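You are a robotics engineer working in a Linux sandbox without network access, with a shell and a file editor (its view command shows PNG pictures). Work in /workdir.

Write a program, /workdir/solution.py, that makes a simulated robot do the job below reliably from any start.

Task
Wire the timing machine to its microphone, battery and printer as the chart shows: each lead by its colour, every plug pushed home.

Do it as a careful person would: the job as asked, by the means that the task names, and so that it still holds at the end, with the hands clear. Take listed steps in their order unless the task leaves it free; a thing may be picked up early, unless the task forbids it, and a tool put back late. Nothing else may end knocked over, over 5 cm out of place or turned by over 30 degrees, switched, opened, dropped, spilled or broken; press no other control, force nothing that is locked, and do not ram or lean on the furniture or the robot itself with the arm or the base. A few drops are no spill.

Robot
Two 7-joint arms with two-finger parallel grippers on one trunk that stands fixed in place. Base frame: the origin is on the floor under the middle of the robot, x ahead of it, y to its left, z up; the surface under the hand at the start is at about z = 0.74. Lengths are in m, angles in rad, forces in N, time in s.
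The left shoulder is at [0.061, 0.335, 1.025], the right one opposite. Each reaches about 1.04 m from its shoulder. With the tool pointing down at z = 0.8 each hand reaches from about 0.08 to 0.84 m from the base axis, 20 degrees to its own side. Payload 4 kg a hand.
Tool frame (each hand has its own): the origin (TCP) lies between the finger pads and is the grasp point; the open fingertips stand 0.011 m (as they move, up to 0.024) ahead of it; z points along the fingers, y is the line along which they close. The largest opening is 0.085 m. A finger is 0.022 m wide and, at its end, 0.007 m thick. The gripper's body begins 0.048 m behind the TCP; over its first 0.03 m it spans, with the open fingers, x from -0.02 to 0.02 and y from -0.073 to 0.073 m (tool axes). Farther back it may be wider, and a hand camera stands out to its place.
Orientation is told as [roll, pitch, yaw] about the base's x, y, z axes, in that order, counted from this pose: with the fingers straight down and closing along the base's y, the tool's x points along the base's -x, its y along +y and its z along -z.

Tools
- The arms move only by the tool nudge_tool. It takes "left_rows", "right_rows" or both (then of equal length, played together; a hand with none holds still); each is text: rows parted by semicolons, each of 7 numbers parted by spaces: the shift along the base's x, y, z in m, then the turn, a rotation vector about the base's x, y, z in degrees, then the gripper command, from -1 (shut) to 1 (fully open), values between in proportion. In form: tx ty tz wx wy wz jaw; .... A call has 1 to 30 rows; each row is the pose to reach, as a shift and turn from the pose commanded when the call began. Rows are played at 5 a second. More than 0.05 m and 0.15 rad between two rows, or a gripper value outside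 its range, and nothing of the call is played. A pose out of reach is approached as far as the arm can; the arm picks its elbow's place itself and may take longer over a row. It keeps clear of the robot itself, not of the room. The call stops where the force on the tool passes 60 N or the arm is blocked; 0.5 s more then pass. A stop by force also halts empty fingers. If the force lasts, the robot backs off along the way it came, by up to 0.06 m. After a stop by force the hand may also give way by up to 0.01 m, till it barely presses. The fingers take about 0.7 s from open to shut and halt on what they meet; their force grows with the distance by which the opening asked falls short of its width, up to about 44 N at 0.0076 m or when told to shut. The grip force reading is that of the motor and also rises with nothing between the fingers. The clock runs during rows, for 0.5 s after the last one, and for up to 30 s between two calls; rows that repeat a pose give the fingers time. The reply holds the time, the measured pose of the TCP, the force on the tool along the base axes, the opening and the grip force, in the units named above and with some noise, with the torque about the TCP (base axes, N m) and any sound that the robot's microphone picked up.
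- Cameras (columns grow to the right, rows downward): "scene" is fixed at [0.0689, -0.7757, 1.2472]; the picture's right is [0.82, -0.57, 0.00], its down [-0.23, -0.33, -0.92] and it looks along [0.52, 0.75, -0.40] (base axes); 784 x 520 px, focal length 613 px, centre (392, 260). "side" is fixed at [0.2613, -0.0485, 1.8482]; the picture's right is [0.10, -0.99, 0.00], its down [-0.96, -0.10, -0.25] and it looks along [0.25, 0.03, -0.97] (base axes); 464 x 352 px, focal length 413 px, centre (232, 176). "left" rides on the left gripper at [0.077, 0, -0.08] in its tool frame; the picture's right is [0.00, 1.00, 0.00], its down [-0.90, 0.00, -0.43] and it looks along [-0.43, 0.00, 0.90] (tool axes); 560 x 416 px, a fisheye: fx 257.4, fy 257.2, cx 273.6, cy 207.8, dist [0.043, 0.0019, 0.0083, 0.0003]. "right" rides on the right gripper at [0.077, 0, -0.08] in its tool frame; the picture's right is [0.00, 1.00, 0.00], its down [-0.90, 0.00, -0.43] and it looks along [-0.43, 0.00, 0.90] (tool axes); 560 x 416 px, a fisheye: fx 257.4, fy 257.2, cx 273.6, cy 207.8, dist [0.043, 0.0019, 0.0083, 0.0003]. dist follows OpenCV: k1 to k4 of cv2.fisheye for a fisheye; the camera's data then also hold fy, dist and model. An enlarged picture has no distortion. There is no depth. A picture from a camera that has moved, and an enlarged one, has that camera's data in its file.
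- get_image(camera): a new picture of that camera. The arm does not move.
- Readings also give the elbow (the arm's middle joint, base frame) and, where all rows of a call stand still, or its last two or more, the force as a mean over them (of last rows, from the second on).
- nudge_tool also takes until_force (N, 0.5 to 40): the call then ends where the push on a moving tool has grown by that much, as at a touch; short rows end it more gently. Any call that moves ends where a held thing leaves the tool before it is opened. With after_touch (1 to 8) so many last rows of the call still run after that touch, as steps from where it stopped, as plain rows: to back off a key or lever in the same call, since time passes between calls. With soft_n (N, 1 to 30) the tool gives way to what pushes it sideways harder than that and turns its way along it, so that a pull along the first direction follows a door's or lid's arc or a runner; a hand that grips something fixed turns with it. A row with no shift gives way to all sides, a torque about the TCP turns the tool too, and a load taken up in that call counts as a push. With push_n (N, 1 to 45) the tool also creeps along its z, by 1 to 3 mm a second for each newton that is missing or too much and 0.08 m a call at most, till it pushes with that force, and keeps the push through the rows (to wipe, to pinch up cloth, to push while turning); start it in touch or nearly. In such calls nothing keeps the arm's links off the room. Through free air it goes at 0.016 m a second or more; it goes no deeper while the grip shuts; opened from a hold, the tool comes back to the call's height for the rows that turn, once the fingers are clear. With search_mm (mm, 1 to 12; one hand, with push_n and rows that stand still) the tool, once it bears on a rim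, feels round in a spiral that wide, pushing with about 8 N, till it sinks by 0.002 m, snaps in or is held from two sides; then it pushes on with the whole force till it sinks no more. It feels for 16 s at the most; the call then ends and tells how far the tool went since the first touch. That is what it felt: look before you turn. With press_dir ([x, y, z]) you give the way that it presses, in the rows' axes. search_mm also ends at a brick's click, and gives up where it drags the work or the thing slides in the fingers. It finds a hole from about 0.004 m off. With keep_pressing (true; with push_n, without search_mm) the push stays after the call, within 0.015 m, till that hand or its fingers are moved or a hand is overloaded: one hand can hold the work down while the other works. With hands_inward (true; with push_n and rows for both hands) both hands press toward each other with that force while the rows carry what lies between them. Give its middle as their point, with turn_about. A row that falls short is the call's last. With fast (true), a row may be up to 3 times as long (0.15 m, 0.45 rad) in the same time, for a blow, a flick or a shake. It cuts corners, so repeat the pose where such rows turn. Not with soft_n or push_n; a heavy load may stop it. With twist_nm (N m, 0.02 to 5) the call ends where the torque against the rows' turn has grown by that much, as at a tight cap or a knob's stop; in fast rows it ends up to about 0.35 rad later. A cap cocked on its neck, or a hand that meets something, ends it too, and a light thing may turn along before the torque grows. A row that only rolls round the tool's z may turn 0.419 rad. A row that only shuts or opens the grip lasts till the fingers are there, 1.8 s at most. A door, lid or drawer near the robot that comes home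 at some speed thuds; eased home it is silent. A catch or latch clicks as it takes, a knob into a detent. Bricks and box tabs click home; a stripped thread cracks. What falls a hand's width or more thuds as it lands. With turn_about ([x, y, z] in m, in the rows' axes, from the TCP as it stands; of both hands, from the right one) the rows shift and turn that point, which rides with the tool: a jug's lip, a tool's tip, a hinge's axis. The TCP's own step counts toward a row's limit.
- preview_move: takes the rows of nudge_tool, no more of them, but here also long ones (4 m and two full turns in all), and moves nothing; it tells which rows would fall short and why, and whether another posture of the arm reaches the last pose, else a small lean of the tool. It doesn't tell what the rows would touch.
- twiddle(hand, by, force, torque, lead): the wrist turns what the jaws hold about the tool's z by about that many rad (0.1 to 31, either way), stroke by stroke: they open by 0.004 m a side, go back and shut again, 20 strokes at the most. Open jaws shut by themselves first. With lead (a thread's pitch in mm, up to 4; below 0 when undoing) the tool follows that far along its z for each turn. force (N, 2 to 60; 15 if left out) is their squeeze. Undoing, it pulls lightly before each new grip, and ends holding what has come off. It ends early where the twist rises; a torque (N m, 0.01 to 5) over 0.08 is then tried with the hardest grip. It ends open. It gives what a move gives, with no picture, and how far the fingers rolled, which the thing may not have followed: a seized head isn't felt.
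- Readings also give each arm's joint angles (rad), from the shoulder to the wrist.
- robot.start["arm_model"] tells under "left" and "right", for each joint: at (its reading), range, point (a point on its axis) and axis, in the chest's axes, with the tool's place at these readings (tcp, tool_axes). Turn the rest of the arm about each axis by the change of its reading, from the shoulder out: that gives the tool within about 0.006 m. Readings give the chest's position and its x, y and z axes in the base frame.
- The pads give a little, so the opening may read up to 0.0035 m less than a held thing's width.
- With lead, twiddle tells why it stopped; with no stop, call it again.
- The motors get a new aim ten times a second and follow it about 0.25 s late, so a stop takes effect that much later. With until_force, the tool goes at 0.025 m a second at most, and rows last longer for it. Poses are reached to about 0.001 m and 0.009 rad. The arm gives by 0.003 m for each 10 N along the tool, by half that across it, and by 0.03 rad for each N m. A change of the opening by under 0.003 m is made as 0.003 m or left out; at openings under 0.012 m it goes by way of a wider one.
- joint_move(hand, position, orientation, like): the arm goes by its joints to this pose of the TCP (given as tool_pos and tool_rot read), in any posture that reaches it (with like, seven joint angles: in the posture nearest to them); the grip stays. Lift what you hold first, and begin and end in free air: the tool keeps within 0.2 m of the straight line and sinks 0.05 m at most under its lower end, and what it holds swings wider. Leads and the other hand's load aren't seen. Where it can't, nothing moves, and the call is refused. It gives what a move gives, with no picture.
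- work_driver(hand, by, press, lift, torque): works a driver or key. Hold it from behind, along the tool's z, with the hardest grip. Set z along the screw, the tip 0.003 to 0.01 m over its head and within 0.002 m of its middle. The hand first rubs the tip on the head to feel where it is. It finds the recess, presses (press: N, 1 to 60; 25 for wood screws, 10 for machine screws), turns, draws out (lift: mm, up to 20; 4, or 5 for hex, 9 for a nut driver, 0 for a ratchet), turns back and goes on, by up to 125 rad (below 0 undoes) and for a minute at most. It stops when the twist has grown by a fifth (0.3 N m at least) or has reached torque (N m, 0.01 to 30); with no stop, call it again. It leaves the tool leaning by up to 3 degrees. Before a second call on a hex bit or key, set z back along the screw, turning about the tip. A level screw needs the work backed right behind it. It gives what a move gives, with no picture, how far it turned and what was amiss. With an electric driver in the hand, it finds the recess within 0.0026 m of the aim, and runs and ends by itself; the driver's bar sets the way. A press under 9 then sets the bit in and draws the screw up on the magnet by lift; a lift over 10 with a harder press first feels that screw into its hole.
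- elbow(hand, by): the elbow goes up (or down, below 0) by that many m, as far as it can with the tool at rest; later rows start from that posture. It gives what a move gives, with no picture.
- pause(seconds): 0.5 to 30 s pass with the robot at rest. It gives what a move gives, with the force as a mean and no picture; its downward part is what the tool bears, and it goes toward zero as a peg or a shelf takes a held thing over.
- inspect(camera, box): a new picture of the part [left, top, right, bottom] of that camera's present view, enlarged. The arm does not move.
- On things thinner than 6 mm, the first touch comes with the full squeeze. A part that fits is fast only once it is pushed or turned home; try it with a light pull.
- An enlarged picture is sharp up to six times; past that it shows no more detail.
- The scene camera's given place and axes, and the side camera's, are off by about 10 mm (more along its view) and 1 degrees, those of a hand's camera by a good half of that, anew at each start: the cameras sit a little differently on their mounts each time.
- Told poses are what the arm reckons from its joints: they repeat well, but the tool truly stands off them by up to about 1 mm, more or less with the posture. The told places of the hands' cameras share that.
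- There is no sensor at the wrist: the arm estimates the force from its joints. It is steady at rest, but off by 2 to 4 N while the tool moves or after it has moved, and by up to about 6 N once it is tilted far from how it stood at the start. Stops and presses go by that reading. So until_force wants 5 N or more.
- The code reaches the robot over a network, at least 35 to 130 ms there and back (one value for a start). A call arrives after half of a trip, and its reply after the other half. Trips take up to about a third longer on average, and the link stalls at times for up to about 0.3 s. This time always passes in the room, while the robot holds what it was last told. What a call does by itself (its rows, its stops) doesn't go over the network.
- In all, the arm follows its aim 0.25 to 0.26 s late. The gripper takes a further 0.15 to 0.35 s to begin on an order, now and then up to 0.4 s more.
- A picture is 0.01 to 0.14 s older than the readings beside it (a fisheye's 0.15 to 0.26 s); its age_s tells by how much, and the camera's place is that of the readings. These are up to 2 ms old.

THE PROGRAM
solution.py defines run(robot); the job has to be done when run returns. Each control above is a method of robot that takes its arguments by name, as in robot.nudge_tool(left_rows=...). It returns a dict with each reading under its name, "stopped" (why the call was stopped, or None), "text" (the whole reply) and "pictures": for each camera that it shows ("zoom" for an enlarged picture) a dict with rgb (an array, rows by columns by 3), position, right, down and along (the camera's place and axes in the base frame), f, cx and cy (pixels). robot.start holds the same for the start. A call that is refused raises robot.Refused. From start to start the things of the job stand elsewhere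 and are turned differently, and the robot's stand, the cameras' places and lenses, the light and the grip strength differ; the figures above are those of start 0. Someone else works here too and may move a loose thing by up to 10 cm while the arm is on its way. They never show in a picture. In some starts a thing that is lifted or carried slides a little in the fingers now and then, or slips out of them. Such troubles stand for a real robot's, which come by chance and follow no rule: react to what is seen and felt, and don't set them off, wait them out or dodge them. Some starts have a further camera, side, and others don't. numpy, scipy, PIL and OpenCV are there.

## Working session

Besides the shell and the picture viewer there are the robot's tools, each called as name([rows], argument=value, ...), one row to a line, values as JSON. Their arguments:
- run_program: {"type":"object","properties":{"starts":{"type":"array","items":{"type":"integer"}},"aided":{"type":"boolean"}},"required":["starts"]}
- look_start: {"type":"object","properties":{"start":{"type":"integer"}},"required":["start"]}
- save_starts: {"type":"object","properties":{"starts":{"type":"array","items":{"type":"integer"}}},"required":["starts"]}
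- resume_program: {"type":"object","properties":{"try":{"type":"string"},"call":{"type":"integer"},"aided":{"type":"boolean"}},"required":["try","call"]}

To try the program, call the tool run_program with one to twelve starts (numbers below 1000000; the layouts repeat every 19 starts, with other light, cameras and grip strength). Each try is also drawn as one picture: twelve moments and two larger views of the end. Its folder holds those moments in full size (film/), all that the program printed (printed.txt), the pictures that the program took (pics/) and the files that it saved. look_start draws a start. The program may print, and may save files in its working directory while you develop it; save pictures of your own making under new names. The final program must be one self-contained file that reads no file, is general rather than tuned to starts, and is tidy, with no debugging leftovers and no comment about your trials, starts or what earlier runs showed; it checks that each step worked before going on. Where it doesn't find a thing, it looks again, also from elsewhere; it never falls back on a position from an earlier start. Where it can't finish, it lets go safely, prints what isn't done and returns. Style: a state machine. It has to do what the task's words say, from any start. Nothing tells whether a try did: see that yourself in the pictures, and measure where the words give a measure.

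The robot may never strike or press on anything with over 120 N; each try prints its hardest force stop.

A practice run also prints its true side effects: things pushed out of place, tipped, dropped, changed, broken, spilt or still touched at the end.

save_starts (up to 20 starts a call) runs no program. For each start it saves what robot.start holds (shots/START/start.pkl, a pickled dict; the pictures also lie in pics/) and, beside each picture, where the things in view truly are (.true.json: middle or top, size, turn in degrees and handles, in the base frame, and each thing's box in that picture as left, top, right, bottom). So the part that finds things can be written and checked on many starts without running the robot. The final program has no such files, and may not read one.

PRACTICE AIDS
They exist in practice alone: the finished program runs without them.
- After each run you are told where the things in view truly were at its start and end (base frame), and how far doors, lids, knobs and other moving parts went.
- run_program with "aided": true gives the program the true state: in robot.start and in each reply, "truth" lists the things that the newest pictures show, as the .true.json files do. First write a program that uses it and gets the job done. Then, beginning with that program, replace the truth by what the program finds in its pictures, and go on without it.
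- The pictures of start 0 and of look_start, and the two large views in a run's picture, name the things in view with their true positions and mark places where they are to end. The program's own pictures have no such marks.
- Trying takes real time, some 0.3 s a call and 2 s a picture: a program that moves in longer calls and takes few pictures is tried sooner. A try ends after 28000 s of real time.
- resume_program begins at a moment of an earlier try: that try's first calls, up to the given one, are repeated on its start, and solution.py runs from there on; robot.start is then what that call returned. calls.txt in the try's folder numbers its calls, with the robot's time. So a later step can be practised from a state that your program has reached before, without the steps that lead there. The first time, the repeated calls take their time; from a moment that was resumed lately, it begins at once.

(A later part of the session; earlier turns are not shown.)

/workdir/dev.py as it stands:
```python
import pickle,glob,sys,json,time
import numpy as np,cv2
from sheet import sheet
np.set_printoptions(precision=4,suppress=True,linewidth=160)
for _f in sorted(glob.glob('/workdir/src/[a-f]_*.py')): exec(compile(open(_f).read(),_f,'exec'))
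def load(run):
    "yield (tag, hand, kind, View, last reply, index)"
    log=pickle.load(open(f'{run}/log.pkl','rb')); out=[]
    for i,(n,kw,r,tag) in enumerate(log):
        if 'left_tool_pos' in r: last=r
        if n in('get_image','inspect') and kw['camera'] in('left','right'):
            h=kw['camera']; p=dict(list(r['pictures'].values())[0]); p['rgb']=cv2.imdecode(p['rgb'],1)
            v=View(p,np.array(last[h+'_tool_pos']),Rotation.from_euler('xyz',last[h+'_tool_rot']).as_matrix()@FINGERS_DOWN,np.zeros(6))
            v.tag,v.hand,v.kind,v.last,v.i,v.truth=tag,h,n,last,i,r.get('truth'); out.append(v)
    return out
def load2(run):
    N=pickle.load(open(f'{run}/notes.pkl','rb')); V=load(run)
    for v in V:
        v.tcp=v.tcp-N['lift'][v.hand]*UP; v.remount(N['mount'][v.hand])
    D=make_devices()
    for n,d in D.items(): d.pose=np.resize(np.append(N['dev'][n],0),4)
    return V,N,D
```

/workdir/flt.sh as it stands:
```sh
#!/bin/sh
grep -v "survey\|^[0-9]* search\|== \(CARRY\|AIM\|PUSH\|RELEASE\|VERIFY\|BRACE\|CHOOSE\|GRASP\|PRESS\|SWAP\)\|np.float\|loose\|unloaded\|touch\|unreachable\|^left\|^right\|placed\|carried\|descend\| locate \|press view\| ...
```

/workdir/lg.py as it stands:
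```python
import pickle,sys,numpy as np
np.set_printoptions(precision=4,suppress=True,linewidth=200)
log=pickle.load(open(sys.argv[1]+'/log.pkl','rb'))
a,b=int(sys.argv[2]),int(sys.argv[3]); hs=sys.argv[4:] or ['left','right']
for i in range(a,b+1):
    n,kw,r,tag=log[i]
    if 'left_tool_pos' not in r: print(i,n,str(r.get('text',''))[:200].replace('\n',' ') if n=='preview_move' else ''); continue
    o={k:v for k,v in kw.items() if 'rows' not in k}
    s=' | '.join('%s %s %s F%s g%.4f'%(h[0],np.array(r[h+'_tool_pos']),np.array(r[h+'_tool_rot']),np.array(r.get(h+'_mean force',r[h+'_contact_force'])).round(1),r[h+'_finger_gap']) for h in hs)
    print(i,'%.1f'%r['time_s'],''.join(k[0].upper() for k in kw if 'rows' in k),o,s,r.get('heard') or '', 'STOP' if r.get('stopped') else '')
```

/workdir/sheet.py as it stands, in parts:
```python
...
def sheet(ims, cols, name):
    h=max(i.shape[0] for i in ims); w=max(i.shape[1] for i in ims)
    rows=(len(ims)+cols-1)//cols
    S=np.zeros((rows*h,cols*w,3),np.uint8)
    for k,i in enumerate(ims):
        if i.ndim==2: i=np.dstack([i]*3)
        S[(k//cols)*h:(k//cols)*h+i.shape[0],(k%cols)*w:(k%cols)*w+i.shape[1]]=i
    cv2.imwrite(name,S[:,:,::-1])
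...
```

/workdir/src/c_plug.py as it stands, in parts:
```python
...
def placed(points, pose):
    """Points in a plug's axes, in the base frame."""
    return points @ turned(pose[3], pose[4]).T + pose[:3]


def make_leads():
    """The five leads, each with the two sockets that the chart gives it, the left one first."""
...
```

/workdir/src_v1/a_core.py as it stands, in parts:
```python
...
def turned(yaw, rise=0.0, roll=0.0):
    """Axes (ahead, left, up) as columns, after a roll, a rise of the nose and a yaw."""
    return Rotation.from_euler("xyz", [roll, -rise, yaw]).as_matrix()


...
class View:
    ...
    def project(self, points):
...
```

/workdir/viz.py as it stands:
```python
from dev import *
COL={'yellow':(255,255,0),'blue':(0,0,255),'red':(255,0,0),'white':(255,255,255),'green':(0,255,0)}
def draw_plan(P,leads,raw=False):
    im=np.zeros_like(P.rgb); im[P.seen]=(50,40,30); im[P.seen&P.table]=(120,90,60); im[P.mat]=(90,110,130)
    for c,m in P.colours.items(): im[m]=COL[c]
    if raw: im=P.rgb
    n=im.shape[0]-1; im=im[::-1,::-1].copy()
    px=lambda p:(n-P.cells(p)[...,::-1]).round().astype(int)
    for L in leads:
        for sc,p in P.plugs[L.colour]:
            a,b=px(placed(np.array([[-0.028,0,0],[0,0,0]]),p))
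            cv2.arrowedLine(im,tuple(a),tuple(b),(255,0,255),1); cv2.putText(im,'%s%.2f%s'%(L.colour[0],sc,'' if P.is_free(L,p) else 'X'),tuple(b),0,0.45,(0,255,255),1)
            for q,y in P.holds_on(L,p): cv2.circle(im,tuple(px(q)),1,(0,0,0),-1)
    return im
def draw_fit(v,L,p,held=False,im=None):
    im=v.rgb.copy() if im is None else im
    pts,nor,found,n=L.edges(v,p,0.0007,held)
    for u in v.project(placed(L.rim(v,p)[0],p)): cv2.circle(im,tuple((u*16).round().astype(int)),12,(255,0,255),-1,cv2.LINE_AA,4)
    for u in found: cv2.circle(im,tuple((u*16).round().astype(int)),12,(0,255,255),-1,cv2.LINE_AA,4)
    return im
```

```bash
cd /workdir && for s in 3 6; do echo START $s; ./flt.sh runs/010_start$s/dbg.txt | grep "INSPECT\|drive\|entry\|pushed\|SEARCH\|brace T\|NO \|free\|swap" | cut -c1-110 | awk '/brace T/{print $1,"brace";next} /swap/{s=s" "$3; next} {if(s!="")print "  swaps" s; s=""; print}' ; done | head -150
```

```text
START 3
70 == INSPECT green 0 left
103 entry 3.3 [-0.004 -0.623] [ 3.918 -1.511 -3.17 ] None
104 pushed 5.7 [-0.098 -0.271] [ 9.487 -2.925 -5.74 ] None
  swaps left left left
175 == INSPECT green 1 left
206 brace
209 entry 2.9 [0.1   0.383] [ 3.444 -1.607 -1.54 ] None
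210   drive 20 left -1.7 [ 8.876 -1.146 -0.7  ] [ 1.233  0.044 -1.22 ] [-6.2 -2.9 27.7] True STOP
210 pushed 11.4 [-0.941 -0.689] [ 1.233  0.044 -1.22 ] STOP
223 == INSPECT white 0 right
253 entry 1.5 [0.545 0.679] [ 4.42   2.616 -2.58 ] None
254 SEARCH 4.5 [-0.104  0.588] time_s: 334.4
255 pushed 4.5 [-0.118  0.646] [ 0.474  1.379 -1.67 ] STOP
273 brace
  swaps left
280   drive 20 left 2.1 [ 1.306 -0.272 -0.3  ] [ 3.515  0.716 -3.32 ] [-5.2 -3.9 27.1] False STOP
281   drive 28 left -7.1 [10.543 -1.872  0.3  ] [22.367 -0.986 -6.82 ] [ 1.33 -2.2  26.32] False None
282   drive 36 left -6.2 [ 9.639 -1.692  0.5  ] [ 5.237 -0.247 -2.02 ] [ 0.6 -2.6 27.1] True STOP
293 == INSPECT white 1 left
322 entry 4.0 [-0.115 -0.179] [ 0.195 -0.553  0.36 ] None
323 pushed 4.3 [-1.308 -0.472] [ 6.631 -2.229 -1.09 ] None
335 == INSPECT red 1 right
366 == INSPECT red 0 right
400 entry 0.7 [ 0.171 -0.232] [ 2.189 -0.157 -0.55 ] STOP
401 SEARCH 4.4 [-0.817 -1.028] time_s: 577.0
402 pushed 4.5 [-0.629 -0.971] [15.309  7.674 -2.62 ] None
420 brace
  swaps left
427   drive 20 left 3.4 [ 1.278 -1.618 -1.4  ] [ 2.206  0.409 -0.77 ] [-8.1 -6.4 27. ] False STOP
428   drive 28 left 1.4 [ 3.27  -2.146 -2.3  ] [ 3.01   0.698 -2.87 ] [-6.  -5.4 26.1] False STOP
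429   drive 36 left -6.1 [10.743 -4.15  -4.1  ] [30.474 -2.794 -8.31 ] [-1.59 -2.39 26.91] False None
430   drive 42 left -6.9 [11.542 -4.261 -3.7  ] [ 36.546  -7.739 -12.63 ] [-1.4  -2.38 26.73] False None
464 brace
  swaps left left
471   drive 20 left 2.3 [ 1.594 -0.243  0.   ] [ 2.787  0.606 -1.08 ] [-6.7 -7.2 26.5] False STOP
472   drive 28 left 1.5 [ 2.37  -1.164 -0.8  ] [ 5.276  0.139 -3.48 ] [-6.5 -7.2 27.6] False STOP
473   drive 36 left -5.7 [ 9.522 -3.056 -2.6  ] [31.22  -2.295 -8.   ] [-1.8  -1.64 26.52] False None
474   drive 42 left -6.2 [10.016 -3.269 -2.4  ] [ 37.976  -7.027 -12.37 ] [-1.51 -1.5  26.33] False None
485 == INSPECT red 1 left
515 == INSPECT white 1 left
549 entry -0.6 [-0.658  0.864] [-0.35  -0.225 -1.09 ] STOP
550 SEARCH 9.0 [4.97  0.722] time_s: 826.4
551 pushed 9.0 [4.97  0.722] [-0.737  1.475 -1.09 ] None
571 brace
  swaps left
578   drive 20 left 3.2 [ 1.564 -0.976  0.3  ] [ 4.21  -0.149  0.91 ] [-5.3 -4.6 26.6] False STOP
579   drive 28 left -4.4 [ 9.13  -0.837 -0.7  ] [23.58  -5.205 -4.87 ] [-0.01 -3.23 26.48] False None
580   drive 36 left -8.5 [13.213 -0.419  1.5  ] [-0.011 -0.993 -0.29 ] [ 1.3 -3.2 26.9] True STOP
595 == INSPECT yellow 0 left
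615 NO BRACE
621 entry 4.4 [-0.186  0.309] [ 1.944 -1.337  0.07 ] None
622 pushed 13.3 [-0.014  0.509] [ 1.586  0.046 -0.05 ] STOP
  swaps left
634 NO BRACE
  swaps left
642 NO BRACE
  swaps left
650 NO BRACE
654 == INSPECT yellow 1 left
664 == INSPECT blue 0 left
683 NO BRACE
686 entry 3.0 [ 0.107 -0.319] [2.417 0.234 0.99 ] None
687 pushed 8.2 [ 0.018 -0.129] [ 1.332 -0.887  0.67 ] STOP
707 brace
  swaps right
714   drive 20 left 4.1 [ 1.664  4.409 -1.   ] [1.958 1.426 0.21 ] [-7.1  1.2 27.9] False STOP
715   drive 28 left 3.8 [ 1.876  4.597 -0.8  ] [ 5.201  3.738 -0.99 ] [-6.8  1.1 27.8] False STOP
716   drive 36 left -3.2 [ 8.94  5.48 -2.2 ] [27.709 14.183 -5.31 ] [ 0.52  0.89 26.89] False None
717   drive 42 left -4.8 [10.479  6.09  -0.9  ] [ 3.004  2.166 -1.39 ] [ 0.2  2.1 27.1] False STOP
743 brace
  swaps right
750   drive 20 left 5.4 [0.659 0.752 0.1  ] [ 2.502 -2.307 -2.49 ] [-6.   0.5 27.3] False STOP
751   drive 28 left 5.1 [0.996 1.228 0.3  ] [ 4.548  0.846 -3.99 ] [-5.8  0.6 27.3] False STOP
752   drive 36 left -0.7 [6.718 1.293 0.2  ] [ 1.671  1.267 -3.19 ] [ 0.1  1.7 26.6] False STOP
753   drive 42 left -3.8 [9.816 2.46  1.3  ] [ 31.57   16.145 -13.18 ] [ 1.16  2.2  26.71] False None
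779 brace
  swaps right
786   drive 20 left 4.2 [ 2.044  5.709 -0.8  ] [ 0.994  1.338 -0.62 ] [-6.2 -0.1 28. ] False STOP
787   drive 28 left 4.0 [ 2.254  5.786 -0.3  ] [ 1.27   2.012 -1.72 ] [-6.4  0.2 27.9] False STOP
788   drive 36 left -5.1 [11.376  8.192 -1.4  ] [27.578 14.368 -9.04 ] [ 1.34  2.77 26.45] False None
789   drive 42 left -16.6 [22.883  8.521 -1.   ] [26.334 13.128 -7.31 ] [ 3.42  4.15 27.04] False None
802 == INSPECT blue 1 left
834 entry 3.1 [ 0.222 -0.283] [ 1.31   0.376 -0.06 ] None
835 pushed 8.0 [ 0.238 -0.173] [ 9.358  0.553 -0.83 ] None
851 brace
  swaps left
858   drive 20 left 3.8 [ 1.175 -0.932 -0.3  ] [ 3.294 -1.38  -1.94 ] [-7.2 -6.1 27.4] False STOP
859   drive 28 left 3.7 [ 1.264 -1.335 -0.7  ] [ 5.579 -1.942 -1.64 ] [-7.  -6.  27.4] False STOP
860   drive 36 left -2.9 [ 7.951 -1.917  1.3  ] [ 2.008 -0.845 -1.74 ] [-4.9 -4.5 27.4] True STOP
871 == INSPECT yellow 1 left
881 == INSPECT yellow 1 left
914 entry 4.0 [-0.155  0.387] [ 0.238  0.466 -0.12 ] None
915 pushed 18.3 [-0.187  0.558] [ 8.436 -2.001 -1.11 ] STOP
961 brace
  swaps left left left
968   drive 20 left 10.2 [ 0.994 -0.318  0.5  ] [ 5.163 -0.442 -2.69 ] [-6.7 -5.2 26.8] False STOP
969   drive 28 left 5.7 [5.504 0.202 0.8  ] [ 1.69  1.12 -1.49] [-5.9 -4.1 27.9] False STOP
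970   drive 36 left -8.8 [20.036  1.842  1.2  ] [ 1.665 -0.28  -0.09 ] [-4.4 -2.6 28.3] True STOP
981 == INSPECT red 1 left
1004 brace
1011 == INSPECT red 1 left
1042 == INSPECT red 1 left
1073 == INSPECT red 1 left
START 6
78 == INSPECT white 1 right
109 entry 2.3 [0.586 0.359] [ 2.861  0.043 -2.12 ] None
110 pushed 5.5 [-0.008  0.347] [ 9.251 -0.556 -4.31 ] None
  swaps right right right
166 == INSPECT green 0 right
171 free [ 0.409 -0.305  0.745  0.672  0.   ] [ 0.433 -0.265  0.745  0.3    0.   ] 34
172 free by [ 0.367 -0.338  0.745] 0.6720 0.0140 0.0000
183 == INSPECT green 1 right
214 entry 3.4 [-0.019  0.044] [ 1.954 -0.357  0.36 ] None
215 pushed 6.2 [-0.032 -0.001] [ 7.904 -0.369 -0.78 ] None
232 brace
  swaps right
239   drive 20 left 0.7 [ 3.386 -0.858 -0.2  ] [-1.939  0.643 -1.35 ] [-1.9  5.5 27.9] False STOP
240   drive 28 left -6.1 [10.173 -1.674 -1.5  ] [22.707  3.132 -4.95 ] [-0.74  4.87 27.79] False None
241   drive 36 left -7.8 [11.855 -2.703 -1.6  ] [1.891 2.378 1.15 ] [ 0.   2.3 25.9] False STOP
242   drive 42 left -12.9 [17.015 -5.092 -1.2  ] [ 2.06   0.575 -0.85 ] [ 1.9  2.8 25.5] False STOP
278 brace
  swaps right right
294 == INSPECT green 0 right
304 == INSPECT yellow 1 right
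340 entry 4.2 [0.562 0.125] [ 0.137  1.215 -0.74 ] None
341 pushed 17.7 [0.592 0.419] [ 5.664  1.659 -3.18 ] None
359 brace
  swaps left
366   drive 20 left 11.1 [ 0.799 -0.585  1.   ] [ 3.76   1.332 -2.89 ] [-2.6 -3.8 27.1] False STOP
367   drive 28 left 6.3 [ 5.588 -0.146  1.5  ] [ 5.822  0.437 -3.59 ] [-2.3 -3.9 28.2] False STOP
368   drive 36 left -10.0 [21.887  1.773  1.9  ] [ 25.379  -5.68  -11.77 ] [ 2.27 -2.43 26.19] False None
402 brace
  swaps left left
409   drive 20 left 1.5 [ 1.137 -0.083  0.6  ] [ 4.285  1.276 -4.27 ] [-2.4 -3.8 28.3] False STOP
410   drive 28 left 1.3 [ 1.333 -0.045  0.6  ] [ 3.54   1.436 -5.07 ] [-2.2 -3.6 28. ] False STOP
411   drive 36 left -11.2 [13.776  1.982  0.5  ] [ 26.015  -2.766 -13.53 ] [ 0.93 -3.18 27.28] True None
424 == INSPECT yellow 0 right
450 brace
454 entry 4.9 [0.14  0.066] [ 0.424  0.082 -1.   ] None
455   drive 20 left 11.1 [14.021  0.206 -1.   ] [-0.41   0.017 -0.97 ] [-3.1  0.2 29.1] False STOP
456   drive 28 left 7.3 [17.79   1.748 -0.5  ] [-0.935 -0.561 -0.97 ] [-0.8  0.  28.8] False STOP
457   drive 36 left -6.0 [31.093  3.886 -1.2  ] [24.689  7.481 -7.01 ] [ 1.44  0.61 26.75] True None
457 pushed 34.6 [ 3.572 -2.438] [24.689  7.481 -7.01 ] None
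470 == INSPECT blue 1 left
493 brace
497 entry 3.0 [-0.021  0.14 ] [2.129 0.429 1.73 ] None
498   drive 20 left -0.5 [10.475 -0.363  0.   ] [ 3.555 -1.953 -2.61 ] [-4.9 -4.8 27.4] True STOP
498 pushed 13.5 [-0.312  0.075] [ 3.555 -1.953 -2.61 ] STOP
509 == INSPECT red 0 left
```

```bash
cd /workdir && grep -n "^6[6-9][0-9] \|^7[01][0-9] " runs/010_start1/dbg.txt | grep -v "unreach\|survey" | cut -d: -f2 | cut -c1-200; python lg.py runs/010_start1 693 702; python - <<'EOF'
import pickle
log=pickle.load(open('/workdir/runs/010_start1/log.pkl','rb'))
print({k:v for k,v in log[699][2].items() if k not in('pictures','truth') and 'right' not in k and 'chest' not in k})
EOF
```

```text
661 touch [-0.079  0.401 -0.296] [-2.9 -0.2  0.6]
662 brace False [0.667 0.08  0.908] [ 0.2    0.235 -0.951] [-0.617 -0.724 -0.309] [-0.279  0.301 -0.296] [-5.44 -2.72 13.37]
665 == VERIFY white 0 left
668 locate timing machine 4 [0.59  0.148 0.106 0.   ] [0.161 0.29  1.016 0.017] 0.8659 0.1288
669 examine white 0 [-2.776 -1.702  0.12 ] [-0.121  0.04 ] 0.4882 [ 0.166 -0.123]
669 == CHOOSE white 0 left
669 [(np.float64(7.0), 'red', 0), (np.float64(-1.5), 'white', 1), (np.float64(1.5), 'green', 0), (np.float64(4.7), 'green', 1)]
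669 == INSPECT white 1 left
671 locate printer 5 [ 0.577 -0.192 -0.001  0.   ] [ 0.83  -0.423 -2.21   0.004] 0.9731 0.1435
674 overhead [ 0.469 -0.111  0.745 -0.891  0.   ] 0.8824 True
675 == GRASP white 1 left
679 two views [ 0.469 -0.111  0.745 -0.872 -0.001] [ 0.059  0.02   0.146 18.74  -0.686] 0.8235
682 descend [-0.523 -0.65   0.25 ] [ 0.47  0.8  -0.32]
684 loose [ 0.035 -0.021 -0.012  0.539  0.905]
684 closed 0.016 [ 0.468 -0.112  0.745 -0.868 -0.   ] [-0.39  -0.555  0.126  0.578  0.031] 0.9839
684 == CARRY white 1 left
687 carried 0.016 [ 0.091 -0.572 -0.324] [0.49 1.09 0.39]
687 == BRACE white 1 left
691 touch [-0.215 -0.207 -0.469] [-3.5 -0.7  1.5]
692 brace True [ 0.654 -0.214  0.859] [ 0.124  0.062 -0.99 ] [-0.885 -0.444 -0.139] [-0.215 -0.207 -0.469] [-8.13 -3.   17.75]
692 == AIM white 1 left
693 loose [-0.072  0.157  0.066 -0.348 12.147]
693 aim plug [-0.012  0.134  0.003  0.171  0.004] 0.7097 socket [-0.046  0.498 -0.059] 0.9154
697 placed [-0.558 -0.368 -0.385] [ 0.242  0.461 -0.872 -3.216 -1.534]
697 == PUSH white 1 left
698 entry 1.0 [-0.642  0.12 ] [ 5.26  -0.174  0.57 ] None
699 SEARCH 8.3 [6.706 0.286] time_s
700   drive 20 left 0.5 [ 0.2 -0.1  0.1] [ 0.642 -1.779 -0.34 ] [-6.2 -1.1 27.2] False stopped in row 6 (left hand)
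701   drive 28 left -4.1 [ 4.8   -0.294  0.4  ] [ 22.574 -11.513  -6.75 ] [-5.19 -1.26 26.62] True None
701 pushed 12.7 [6.539 0.282] [ 22.574 -11.513  -6.75 ] None
701 == RELEASE white 1 left
702 unloaded [ 9.216 -4.809 -2.47 ]
708 == VERIFY white 1 left
713 locate printer 3 [ 0.579 -0.184 -0.062 -0.   ] [  2.396   7.628 -61.093  -0.006] 0.7406 0.0617
714 examine white 1 [-0.578 -0.085 -0.016] [ 0.014 -0.024] 1.0000 [ 0.17  -0.134]
714 == CHOOSE white 1 left
714 [(np.float64(7.0), 'red', 0), (np.float64(0.0), 'green', 0), (np.float64(4.3), 'green', 1)]
714 == INSPECT green 0 right
716 locate battery 4 [ 0.588 -0.039 -0.029  0.   ] [-0.868 -0.153  2.43   0.004] 0.9384 0.2248
719 overhead [ 0.52  -0.181  0.745 -0.352  0.   ] 1.0000 True
693 inspect 
694 1057.1 L {} l [ 0.5426 -0.1655  0.8021] [-0.002 -0.351  0.002] F[-0.7  2.   0.1] g0.0160 | r [ 0.6533 -0.2138  0.8592] [-0.002 -0.143  0.466] F[-10.   -3.8  26.9] g0.0000  
695 1058.3 L {} l [ 0.5426 -0.1656  0.8024] [-0.002 -0.351  0.002] F[-0.8  2.  -0. ] g0.0160 | r [ 0.6533 -0.2138  0.8592] [-0.002 -0.143  0.466] F[-9.9 -3.9 27. ] g0.0000  
696 1059.4 L {} l [ 0.5434 -0.1651  0.803 ] [-0.002 -0.351  0.002] F[-0.   1.4  0. ] g0.0160 | r [ 0.6533 -0.2138  0.8592] [-0.002 -0.143  0.466] F[-9.9 -3.8 27. ] g0.0000  
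697 1060.7 L {} l [ 0.5426 -0.1659  0.8035] [-0.002 -0.351  0.002] F[-0.6  0.7  1.1] g0.0160 | r [ 0.6533 -0.2138  0.8592] [-0.002 -0.143  0.466] F[-9.9 -3.9 27. ] g0.0000  
698 1063.3 L {'until_force': 7} l [ 0.547  -0.1661  0.8029] [ 0.    -0.344  0.   ] F[-5.8  0.9  0.5] g0.0160 | r [ 0.6533 -0.2138  0.8592] [-0.002 -0.143  0.466] F[-9.7 -3.8 26.8] g0.0000  
699 1077.0 L {'push_n': 9, 'press_dir': [0.9999992603793161, -0.001216240445321523, 0.0], 'search_mm': 3} l [ 0.5547 -0.1582  0.8034] [-0.021 -0.328  0.002] F[-7.4  1.5  1. ] g0.0160 | r [ 0.6545 -0.2113  0.8595] [ 0.    -0.15   0.464] F[-9.4 -3.7 26.7] g0.0000  STOP
700 1078.8 L {'until_force': np.float64(13.169044221657467)} l [ 0.5549 -0.1583  0.8035] [-0.016 -0.323 -0.004] F[-1.2  2.5  1.4] g0.0160 | r [ 0.6545 -0.2113  0.8595] [ 0.    -0.15   0.464] F[-6.2 -1.1 27.2] g0.0000  STOP
701 1081.7 L {'until_force': np.float64(27.357835565364567)} l [ 0.5595 -0.1585  0.8038] [-0.005 -0.309 -0.014] F[-23.1  12.3   7.8] g0.0160 | r [ 0.6545 -0.2114  0.8595] [ 0.    -0.152  0.466] F[-5.2 -1.3 26.6] g0.0000 snap 
702 1083.5 L {} l [ 0.5592 -0.1583  0.8035] [-0.014 -0.321 -0.009] F[-9.8  5.5  3.5] g0.0160 | r [ 0.6545 -0.2114  0.8595] [ 0.    -0.152  0.466] F[-5.8 -1.2 27.2] g0.0000  
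{'stopped': 'stopped in row 3 (left hand): it sank and bears again, or is held from two sides; the commanded pose is now the measured one', 'time_s': 1077.0, 'left_tool_pos': [0.5547, -0.1582, 0.8034], 'left_tool_rot': [-0.021, -0.328, 0.002], 'left_contact_force': [-0.5, 1.9, 1.8], 'left_mean force': [-7.39, 1.51, 0.96], 'left_moment': [-0.12, 0.16, -0.16], 'left_finger_gap': 0.016, 'left_grip_force': 31.8, 'left_joint angles': [0.531, 1.176, -0.913, 1.084, 1.222, 1.178, 1.663], 'left_elbow': [0.3969, 0.1422, 1.191], "left joints allow a turn about the tool's z of": [1.396, -5.76], 'the left tool went since the first touch': [0.0076, 0.0078, 0.0005], 'stopped in row 3 (left hand)': 'it sank and bears again, or is held from two sides; the commanded pose is now the measured one'}
```

```bash
cd /workdir && cat > fits.py <<'EOF'
import sys
from viz import *
run=sys.argv[1]; idx=[int(a) for a in sys.argv[2:]]
V={v.i:v for v in load(run)}; N=pickle.load(open(run+'/notes.pkl','rb')); L={l.colour:l for l in make_leads()}
ims=[]
for i in idx:
    v=V[i]; im=v.rgb.copy()
    for f in N['fits']:
        if f[0]=='fit' and f[1]==i:
            v.tcp,v.axes,v.eye,v.frame=f[4:8]; im=draw_fit(v,L[f[8]],f[9],f[10],im)
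            for u in v.project(placed(L[f[8]].tip,f[9])): cv2.circle(im,tuple((u*16).round().astype(int)),10,(255,0,0),-1,cv2.LINE_AA,4)
    cv2.putText(im,f'{i} {v.tag}',(5,20),0,0.6,(255,0,0),2); ims.append(im)
sheet(ims,3,'v/a.png')
EOF
grep "aim plug" runs/010_start1/dbg.txt | cut -c1-120; grep "aim plug" runs/010_start3/dbg.txt | cut -c1-120
```

```text
114 aim plug [-0.303 -0.058  0.162 -0.072  0.174] 1.0000 socket [-0.005 -0.083 -0.043] 0.9907
153 aim plug [-0.034 -0.023 -0.035  0.814  0.004] 1.0000 socket [-0.063 -0.459 -0.157] 0.9603
221 aim plug [-0.16   0.019  0.1    0.06   0.699] 0.9853 socket [-0.218 -0.305 -0.496] 0.9183
366 aim plug [-0.181 -0.029  0.08   0.08   0.73 ] 0.9118 socket [-0.041 -0.138 -0.136] 0.9827
449 aim plug [-0.23  -0.07   0.136  0.526  0.233] 1.0000 socket [-0.209  0.172 -0.454] 0.9012
490 aim plug [-0.267 -0.032  0.225 -0.779  0.283] 1.0000 socket [ 0.047 -0.253  0.032] 0.9894
610 aim plug [ 0.006  0.005 -0.048  0.275 -0.336] 0.8065 socket [ 0.026 -0.173  0.007] 0.9820
693 aim plug [-0.012  0.134  0.003  0.171  0.004] 0.7097 socket [-0.046  0.498 -0.059] 0.9154
741 aim plug [-0.243  0.008  0.234  0.434  0.311] 1.0000 socket [0.022 0.433 0.083] 0.9078
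835 aim plug [-0.028 -0.01   0.004 -0.884  0.003] 1.0000 socket [-0.216 -0.155 -0.47 ] 0.9598
954 aim plug [-0.041  0.018  0.01  -0.192  0.034] 1.0000 socket [-0.056 -0.262 -0.206] 0.9914
98 aim plug [-0.19  -0.028  0.567  0.032  0.453] 0.8065 socket [ 0.009 -0.186  0.03 ] 0.9378
207 aim plug [ 0.284 -0.085 -0.105 -0.375 -0.279] 0.9677 socket [-0.133 -0.216 -0.186] 0.9844
251 aim plug [-0.199 -0.08   0.062  0.079 -0.006] 0.6230 socket [0.061 1.083 0.037] 0.9648
320 aim plug [ 0.037 -0.082  0.145 -0.039 -0.008] 0.4167 socket [-0.04  -0.281  0.001] 0.9429
363 aim plug [-0.403 -0.004  0.544 -0.253  0.634] 0.9091 socket None 0.4534
395 aim plug [-0.003  0.08   0.059 -0.192 -0.012] 1.0000 socket [-0.201 -0.166 -0.424] 0.9851
512 aim plug [ 0.512 -0.074 -0.261  0.255 -0.607] 1.0000 socket None 0.6156
544 aim plug [ 0.11  -0.034 -0.02  -0.065 -0.003] 0.5000 socket [ 0.052 -0.066  0.114] 0.9291
616 aim plug [ 0.495  0.02  -0.272 -0.321 -0.588] 1.0000 socket [-0.022  0.083 -0.044] 0.9631
684 aim plug [ 0.304  0.022 -0.248  0.031  0.154] 0.8923 socket [-0.057  0.219 -0.106] 0.9162
829 aim plug [ 0.08  -0.052 -0.132  0.091  0.195] 0.9091 socket [-0.005 -0.396  0.007] 0.9917
909 aim plug [ 0.319 -0.051 -0.15  -0.594 -0.324] 1.0000 socket [-0.068  0.014 -0.151] 0.9918
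1005 aim plug [ 0.545 -0.059 -0.292 -0.082 -0.627] 1.0000 socket None 0.6803
1039 aim plug [ 0.397  0.009 -0.256  0.198 -0.533] 1.0000 socket None 0.6916
1070 aim plug [-0.201  0.051  0.422 -0.487  0.366] 1.0000 socket None 0.6671
```

```bash
cd /workdir && python fits.py runs/010_start3 251 320 544 363 512 1005
```

```text
(no output)
```

View /workdir/v/a.png

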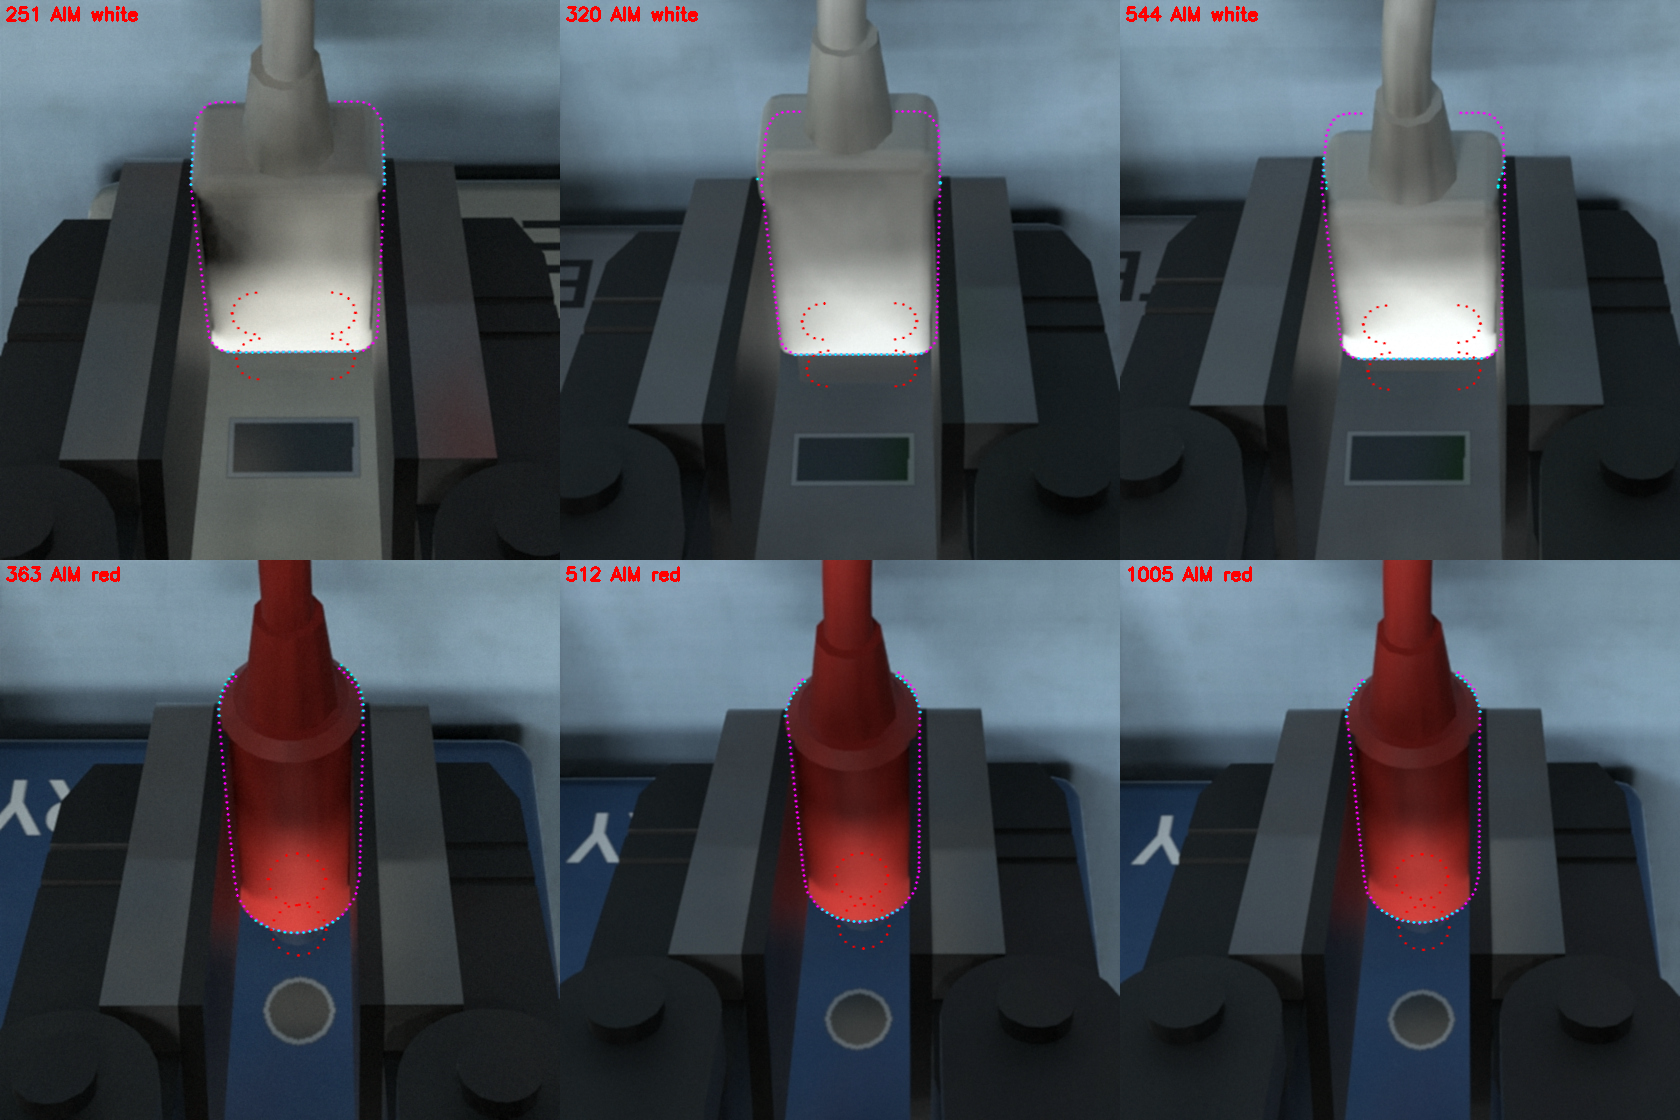

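```bash
cd /workdir && grep -B12 "^320 aim plug\|^544 aim plug" runs/010_start3/dbg.txt | grep "overhead\|two views\|closed\|loose" | cut -c1-150; grep "overhead\|two views" runs/010_start3/dbg.txt | awk '$1>293 && $1<320 || $1>515 && $1<544' | cut -c1-150;  python - <<'EOF'
from dev import *
V=load('runs/010_start3')
for v in V:
    if 293<v.i<=320 or 515<v.i<=544:
        print(v.i,v.tag,[(t['centre'],t['yaw'],t['tilt'],t.get('foot_top_z')) for t in (v.truth or []) if t['name']=='white plug'])
EOF
```

```text
303 two views [0.557 0.034 0.742 0.105 0.   ] [-0.009 -0.097 -3.31  -3.856  0.066] 0.5476
308 loose [-0.351 -0.073  0.469 -0.131 56.961]
308 closed 0.016 [0.557 0.035 0.743 0.107 0.   ] [0.25  0.556 0.95  0.003 0.355] 0.5593
320 loose [  0.159  -0.05   -0.131   0.081 -44.098]
527 two views [ 0.594 -0.114  0.746 -0.671 -0.001] [-0.213  0.042  0.895 10.086 -1.044] 0.8016
532 loose [  0.158  -0.14   -0.433   0.079 -94.922]
532 closed 0.016 [ 0.595 -0.113  0.746 -0.674 -0.001] [ 0.976  1.005 -0.289 -0.075 -0.001] 0.6000
544 loose [-0.094  0.122  0.21  -0.108 21.761]
298 overhead [0.557 0.034 0.745 0.109 0.   ] 0.7589 True
303 two views [0.557 0.034 0.742 0.105 0.   ] [-0.009 -0.097 -3.31  -3.856  0.066] 0.5476
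522 overhead [ 0.594 -0.114  0.745 -0.681 -0.   ] 1.0000 True
527 two views [ 0.594 -0.114  0.746 -0.671 -0.001] [-0.213  0.042  0.895 10.086 -1.044] 0.8016
295 INSPECT white [([0.623, 0.125, 0.779], -92.0, 93, [0.772, 0.785]), ([0.539, 0.031, 0.745], -84.0, 90, [0.74, 0.75])]
297 INSPECT white [([0.623, 0.125, 0.779], -92.0, 93, [0.772, 0.785]), ([0.539, 0.031, 0.745], -84.0, 90, [0.74, 0.75])]
298 INSPECT white [([0.623, 0.125, 0.779], -92.0, 93, [0.772, 0.785]), ([0.539, 0.031, 0.745], -84.0, 90, [0.74, 0.75])]
303 GRASP white [([0.623, 0.125, 0.779], -92.0, 93, [0.772, 0.785]), ([0.539, 0.031, 0.745], -84.0, 90, [0.74, 0.75])]
308 GRASP white [([0.623, 0.125, 0.779], -92.0, 93, [0.772, 0.785]), ([0.539, 0.031, 0.745], -84.0, 90, [0.74, 0.75])]
320 AIM white [([0.623, 0.124, 0.779], -89.0, 92, [0.773, 0.785]), ([0.563, -0.101, 0.782], -96.0, 94, [0.775, 0.788])]
518 INSPECT white [([0.638, 0.122, 0.779], -84.0, 92, [0.774, 0.785]), ([0.583, -0.107, 0.746], -128.0, 84, [0.739, 0.754])]
521 INSPECT white [([0.638, 0.122, 0.779], -84.0, 92, [0.774, 0.785]), ([0.583, -0.107, 0.746], -128.0, 84, [0.739, 0.754])]
522 INSPECT white [([0.638, 0.122, 0.779], -84.0, 92, [0.774, 0.785]), ([0.583, -0.107, 0.746], -128.0, 84, [0.739, 0.754])]
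527 GRASP white [([0.638, 0.122, 0.779], -84.0, 92, [0.774, 0.785]), ([0.583, -0.107, 0.746], -128.0, 84, [0.739, 0.754])]
532 GRASP white [([0.638, 0.122, 0.779], -84.0, 92, [0.774, 0.785]), ([0.583, -0.106, 0.746], -129.0, 84, [0.739, 0.754])]
544 AIM white [([0.638, 0.122, 0.779], -84.0, 92, [0.774, 0.785]), ([0.568, -0.1, 0.781], -95.0, 84, [0.773, 0.788])]
```

```bash
cd /workdir && cat > t22.py <<'EOF'
from dev import *
for run in sys.argv[1:]:
    V=load(run); last=None; print(run)
    for k,v in enumerate(V):
        if not v.truth: continue
        w=v.tag.split()
        if w[0] in('GRASP','AIM') and v.last[v.hand+'_finger_gap']<0.0175:
            c=[t for t in v.truth if t['name']==w[1]+' plug']
            if not c: continue
            t=min(c,key=lambda t:np.linalg.norm(np.array(t['centre'])-v.tcp))
            rot=v.last[v.hand+'_tool_rot']
            o=(np.array(t['centre'])-v.tcp)@turned(rot[2])*1000
            rec=np.array([*o,t['tilt']-90,t['yaw']+90-np.degrees(rot[2]),np.degrees(rot[1])])
            if w[0]=='GRASP': last=rec
            elif last is not None: print(v.i,w[1],v.hand[0],'tilt',last[3],'->',rec[3],'d',(rec-last).round(1))
EOF
python t22.py runs/010_start[0136]
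```

```text
runs/010_start0
104 yellow r tilt 0.0 -> 0.0 d [ 0.2  0.3 -0.4  0.   0.2  0.1]
181 yellow l tilt 0.0 -> 0.0 d [-0.8 -0.2  1.   0.   1.   0. ]
267 blue l tilt 2.0 -> 2.0 d [0.3 0.7 0.2 0.  0.2 0.1]
390 blue l tilt 0.0 -> 0.0 d [ 0.9  0.2 -0.1  0.  -0.6  0.1]
453 red l tilt 0.0 -> 0.0 d [-0.3  0.3 -0.2  0.   0.6 -0.1]
522 white r tilt 0.0 -> 0.0 d [ 0.6 -0.7  0.2  0.  -0.1 -0.2]
630 white r tilt 0.0 -> 0.0 d [ 0.2 -0.5  0.3  0.  -0.1 -0.1]
731 green r tilt 0.0 -> 0.0 d [-0.1  0.3 -0.   0.  -0.5 -0.1]
775 green r tilt 0.0 -> 0.0 d [-0.4 -0.4 -1.   0.   0.5  0. ]
runs/010_start1
114 yellow r tilt 0.0 -> 0.0 d [-0.2  0.   0.3  0.   0.1  0. ]
153 yellow l tilt 0.0 -> 0.0 d [-0.7  0.7  0.4  0.   0.1  0.1]
221 blue l tilt 0.0 -> 0.0 d [0.2 0.4 0.  0.  0.4 0. ]
366 blue l tilt 0.0 -> 0.0 d [ 0.1 -0.6 -0.8  0.  -0.1  0.1]
449 red l tilt 0.0 -> 0.0 d [ 0.1 -0.3  0.   0.  -0.3 -0.1]
490 red l tilt 0.0 -> 0.0 d [0.3 0.3 0.  0.  0.7 0.1]
610 white l tilt 0.0 -> 0.0 d [-0.  -0.9 -0.3  0.   0.3  0.1]
693 white l tilt 0.0 -> 0.0 d [ 0.8  0.2  0.   0.  -0.9 -0.1]
741 green r tilt 0.0 -> 0.0 d [-0.1 -0.9 -0.6  0.   0.1  0.3]
835 green l tilt 0.0 -> 0.0 d [0.3 0.4 0.  0.  0.6 0. ]
954 red l tilt 0.0 -> 0.0 d [-0.1 -0.8  0.   0.  -0.7  0.1]
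runs/010_start3
98 green l tilt 0.0 -> 3.0 d [-0.9 -0.5 -0.3  3.   0.6  0.2]
207 green l tilt 0.0 -> 0.0 d [ 0.6 -0.1 -1.   0.   0.1  0.1]
251 white r tilt 0.0 -> 0.0 d [ 0.1 -0.1 -0.1  0.  -0.1  0. ]
320 white l tilt 0.0 -> 4.0 d [ 0.9 -0.1 -0.3  4.  -0.1  0.1]
363 red r tilt 0.0 -> 3.0 d [-0.4 -0.3 -1.2  3.   0.2 -0.2]
395 red r tilt 0.0 -> 0.0 d [ 0.1 -0.2 -0.5  0.  -0.2 -0.1]
512 red l tilt -2.0 -> -2.0 d [ 0.2  0.3 -0.4  0.  -0.1  0. ]
544 white l tilt -6.0 -> -6.0 d [0.1 1.  0.5 0.  0.8 0.1]
616 yellow l tilt -2.0 -> -1.0 d [-0.4  0.4  0.1  1.  -0.  -0.3]
684 blue l tilt 0.0 -> 0.0 d [ 0.  -0.3 -0.6  0.   0.   0. ]
829 blue l tilt 0.0 -> 0.0 d [-0.5 -0.3 -0.2  0.   0.4  0. ]
909 yellow l tilt 0.0 -> 0.0 d [ 0.1 -0.9 -0.4  0.   0.9 -0.2]
1005 red l tilt -2.0 -> -2.0 d [-0.3 -0.2 -0.1  0.  -0.9  0.5]
1039 red l tilt -1.0 -> -2.0 d [ 0.1 -0.2 -0.3 -1.  -1.   0. ]
1070 red l tilt -2.0 -> 1.0 d [-0.1 -0.4 -0.3  3.  -0.   0.2]
runs/010_start6
106 white r tilt 0.0 -> 0.0 d [-0.1  0.5  0.5  0.   0.1 -0.1]
212 green r tilt 0.0 -> 0.0 d [ 0.5  0.  -0.6  0.   0.3  0.2]
336 yellow r tilt 0.0 -> 0.0 d [ 1.  -0.8 -0.2  0.   0.1  0.1]
451 yellow r tilt 0.0 -> 0.0 d [1.  0.  0.7 0.  0.3 0. ]
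494 blue l tilt 0.0 -> 0.0 d [-0.3  0.  -0.4  0.   0.9  0.1]
533 red l tilt 0.0 -> 0.0 d [ 0.1  0.1 -0.4  0.  -0.5  0.1]
572 red l tilt 0.0 -> 0.0 d [-0.4 -0.4  0.4  0.   0.6  0.2]
670 white r tilt -4.0 -> -4.0 d [-0.3  0.3 -0.2  0.  -0.4 -0.3]
781 blue r tilt 0.0 -> 0.0 d [-0.2 -0.4 -0.3  0.   0.7 -0.1]
831 green r tilt -5.0 -> -5.0 d [ 0.7  0.1 -0.8  0.   0.6  0. ]
```

```bash
cd /workdir && for s in 3 6; do grep -B1 "aim plug" runs/010_start$s/dbg.txt | grep loose | cut -c1-70; echo; done
```

```text
98 loose [ 0.104 -0.061  0.588  0.702 43.806]
207 loose [-0.006 -0.006  0.043  0.35  -8.363]
251 loose [-0.045 -0.066 -0.024 -0.052  5.419]
320 loose [  0.159  -0.05   -0.131   0.081 -44.098]
363 loose [ 0.017  0.016  0.528  0.091 41.133]
395 loose [ 0.017  0.076  0.061 -0.975  1.062]
512 loose [-0.033 -0.101  0.028 -0.066 -5.937]
544 loose [-0.094  0.122  0.21  -0.108 21.761]
616 loose [ 0.007 -0.041 -0.023 -0.666 -5.047]
684 loose [ 0.104  0.125 -0.126  0.097 -3.094]
829 loose [ 0.099 -0.013 -0.125  0.173  1.816]
909 loose [ 0.002 -0.01   0.009  0.631 -8.533]
1005 loose [ 0.025 -0.039  0.004 -0.209 -4.02 ]
1039 loose [ 0.002 -0.057 -0.032 -1.041 -4.345]
1070 loose [ 0.018  0.018  0.549  0.143 35.165]

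106 loose [ -0.294   0.139   0.557  -0.349 116.789]
212 loose [-0.019 -0.058 -0.047  0.713 -2.682]
336 loose [ 0.011  0.03  -0.062 -0.16  -2.698]
451 loose [-0.018  0.099  0.012  0.023  1.724]
494 loose [ 0.167 -0.093 -0.092  0.421  0.85 ]
533 loose [ 0.004  0.02   0.041  0.143 -4.666]
572 loose [ 0.001  0.013  0.092  0.04  -2.04 ]
670 loose [-0.101 -0.107  0.047  0.209  1.057]
781 loose [ 0.164 -0.005 -0.076  0.348  5.075]
831 loose [0.161 0.078 0.075 0.469 1.625]
```

```bash
cd /workdir && awk '$1>=660 && $1<=690 || $1>=820 && $1<=860' runs/010_start6/dbg.txt | grep "closed\|loose\|aim\|placed\|entry\|SEARCH\|pushed\|drive\|examine" | cut -c1-140; echo;  awk '$1>=98 && $1<=112 || $1>=610 && $1<=630' runs/010_start3/dbg.txt | grep "closed\|aim\|placed\|entry\|SEARCH\|pushed\|drive\|examine" | cut -c1-140; for s in 0 1 3 6; do grep -B1 " closed " runs/010_start$s/dbg.txt | grep loose | awk '{printf "%s:%s ", $1, $NF}'; echo; done
```

```text
670 loose [-0.101 -0.107  0.047  0.209  1.057]
670 aim plug [ 0.021 -0.075 -0.024 -0.023 -0.046] 0.6935 socket [0.258 0.168 0.472] 0.9811
674 placed [-0.503 -0.435  0.475] [-0.01   0.535  0.522  3.5   -5.235]
675 entry 0.7 [-0.195  0.222] [-1.03 -1.16 -0.43] stopped in row 5 (right hand): the force on the tool changed by as much as was asked; the 
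676 SEARCH 8.3 [-1.907  0.522] time_s: 1031.0
677 pushed 8.3 [-1.886  0.522] [0.379 0.224 0.06 ] None
685 examine white 0 [-3.605  0.036  0.032] [-0.007 -0.065] 0.8560 [ 0.153 -0.122]
831 loose [0.161 0.078 0.075 0.469 1.625]
831 aim plug [ 0.155  0.06  -0.009  0.296 -0.065] 0.5455 socket [0.065 0.384 0.033] 0.8610
835 placed [-0.076  0.282 -0.082] [-0.076  0.28  -0.087  0.228  0.506]
836 entry 2.4 [0.211 0.83 ] [ 2.648  1.348 -2.41 ] None
837 pushed 6.0 [0.417 0.537] [10.63   1.775 -4.76 ] stopped in row 9 (right hand): the force on the tool changed by as much as was asked; th
845 examine green 0 [-3.399 -0.446  0.042] [ 0.013 -0.009] 1.0000 [-0.544 -0.694]

98 aim plug [-0.19  -0.028  0.567  0.032  0.453] 0.8065 socket [ 0.009 -0.186  0.03 ] 0.9378
102 placed [ 0.37  -0.367 -0.074] [ 0.37  -0.346  0.08  -2.099 -5.397]
103 entry 3.3 [-0.004 -0.623] [ 3.918 -1.511 -3.17 ] None
104 pushed 5.7 [-0.098 -0.271] [ 9.487 -2.925 -5.74 ] None
112 examine green 0 [-4.578 -0.137 -0.032] [-0.001  0.035] 1.0000 [-0.48  -0.656]
612 closed 0.013 [ 0.473  0.333  0.747 -0.319 -0.001] [ 0.767  0.427 -0.102  0.289 -0.577] 0.9487
616 aim plug [ 0.495  0.02  -0.272 -0.321 -0.588] 1.0000 socket [-0.022  0.083 -0.044] 0.9631
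620 placed [0.64  0.436 0.37 ] [-0.268  0.05   0.135 -3.815  4.497]
621 entry 4.4 [-0.186  0.309] [ 1.944 -1.337  0.07 ] None
622 pushed 13.3 [-0.014  0.509] [ 1.586  0.046 -0.05 ] stopped in row 14 (left hand): the force on the tool changed by as much as was asked;
630 examine yellow 0 [-18.104  -0.293  -0.102] [0.008 0.01 ] 1.0000 [ 0.342 -1.432]
91:1.416] 177:-6.085] 263:33.222] 381:4.901] 433:29.289] 510:2.501] 617:2.089] 722:6.264] 764:7.249] 
105:] 149:0.723] 217:5.178] 354:3.957] 440:8.072] 478:7.311] 597:1.217] 684:0.905] 729:10.284] 814:1.764] 942:1.999] 
86:] 191:-3.499] 239:-0.105] 308:56.961] 351:-0.948] 383:-1.706] 500:-29.345] 532:-94.922] 612:-17.937] 680:] 817:2.679] 897:-4.419] 996:-27.987] 1027:-16.623] 1058:-24.147] 1089:-17.117] 
93:0.582] 199:5.486] 320:-1.864] 442:-4.303] 485:3.457] 524:] 563:-1.854] 658:] 772:1.964] 819:-93.148] 
```

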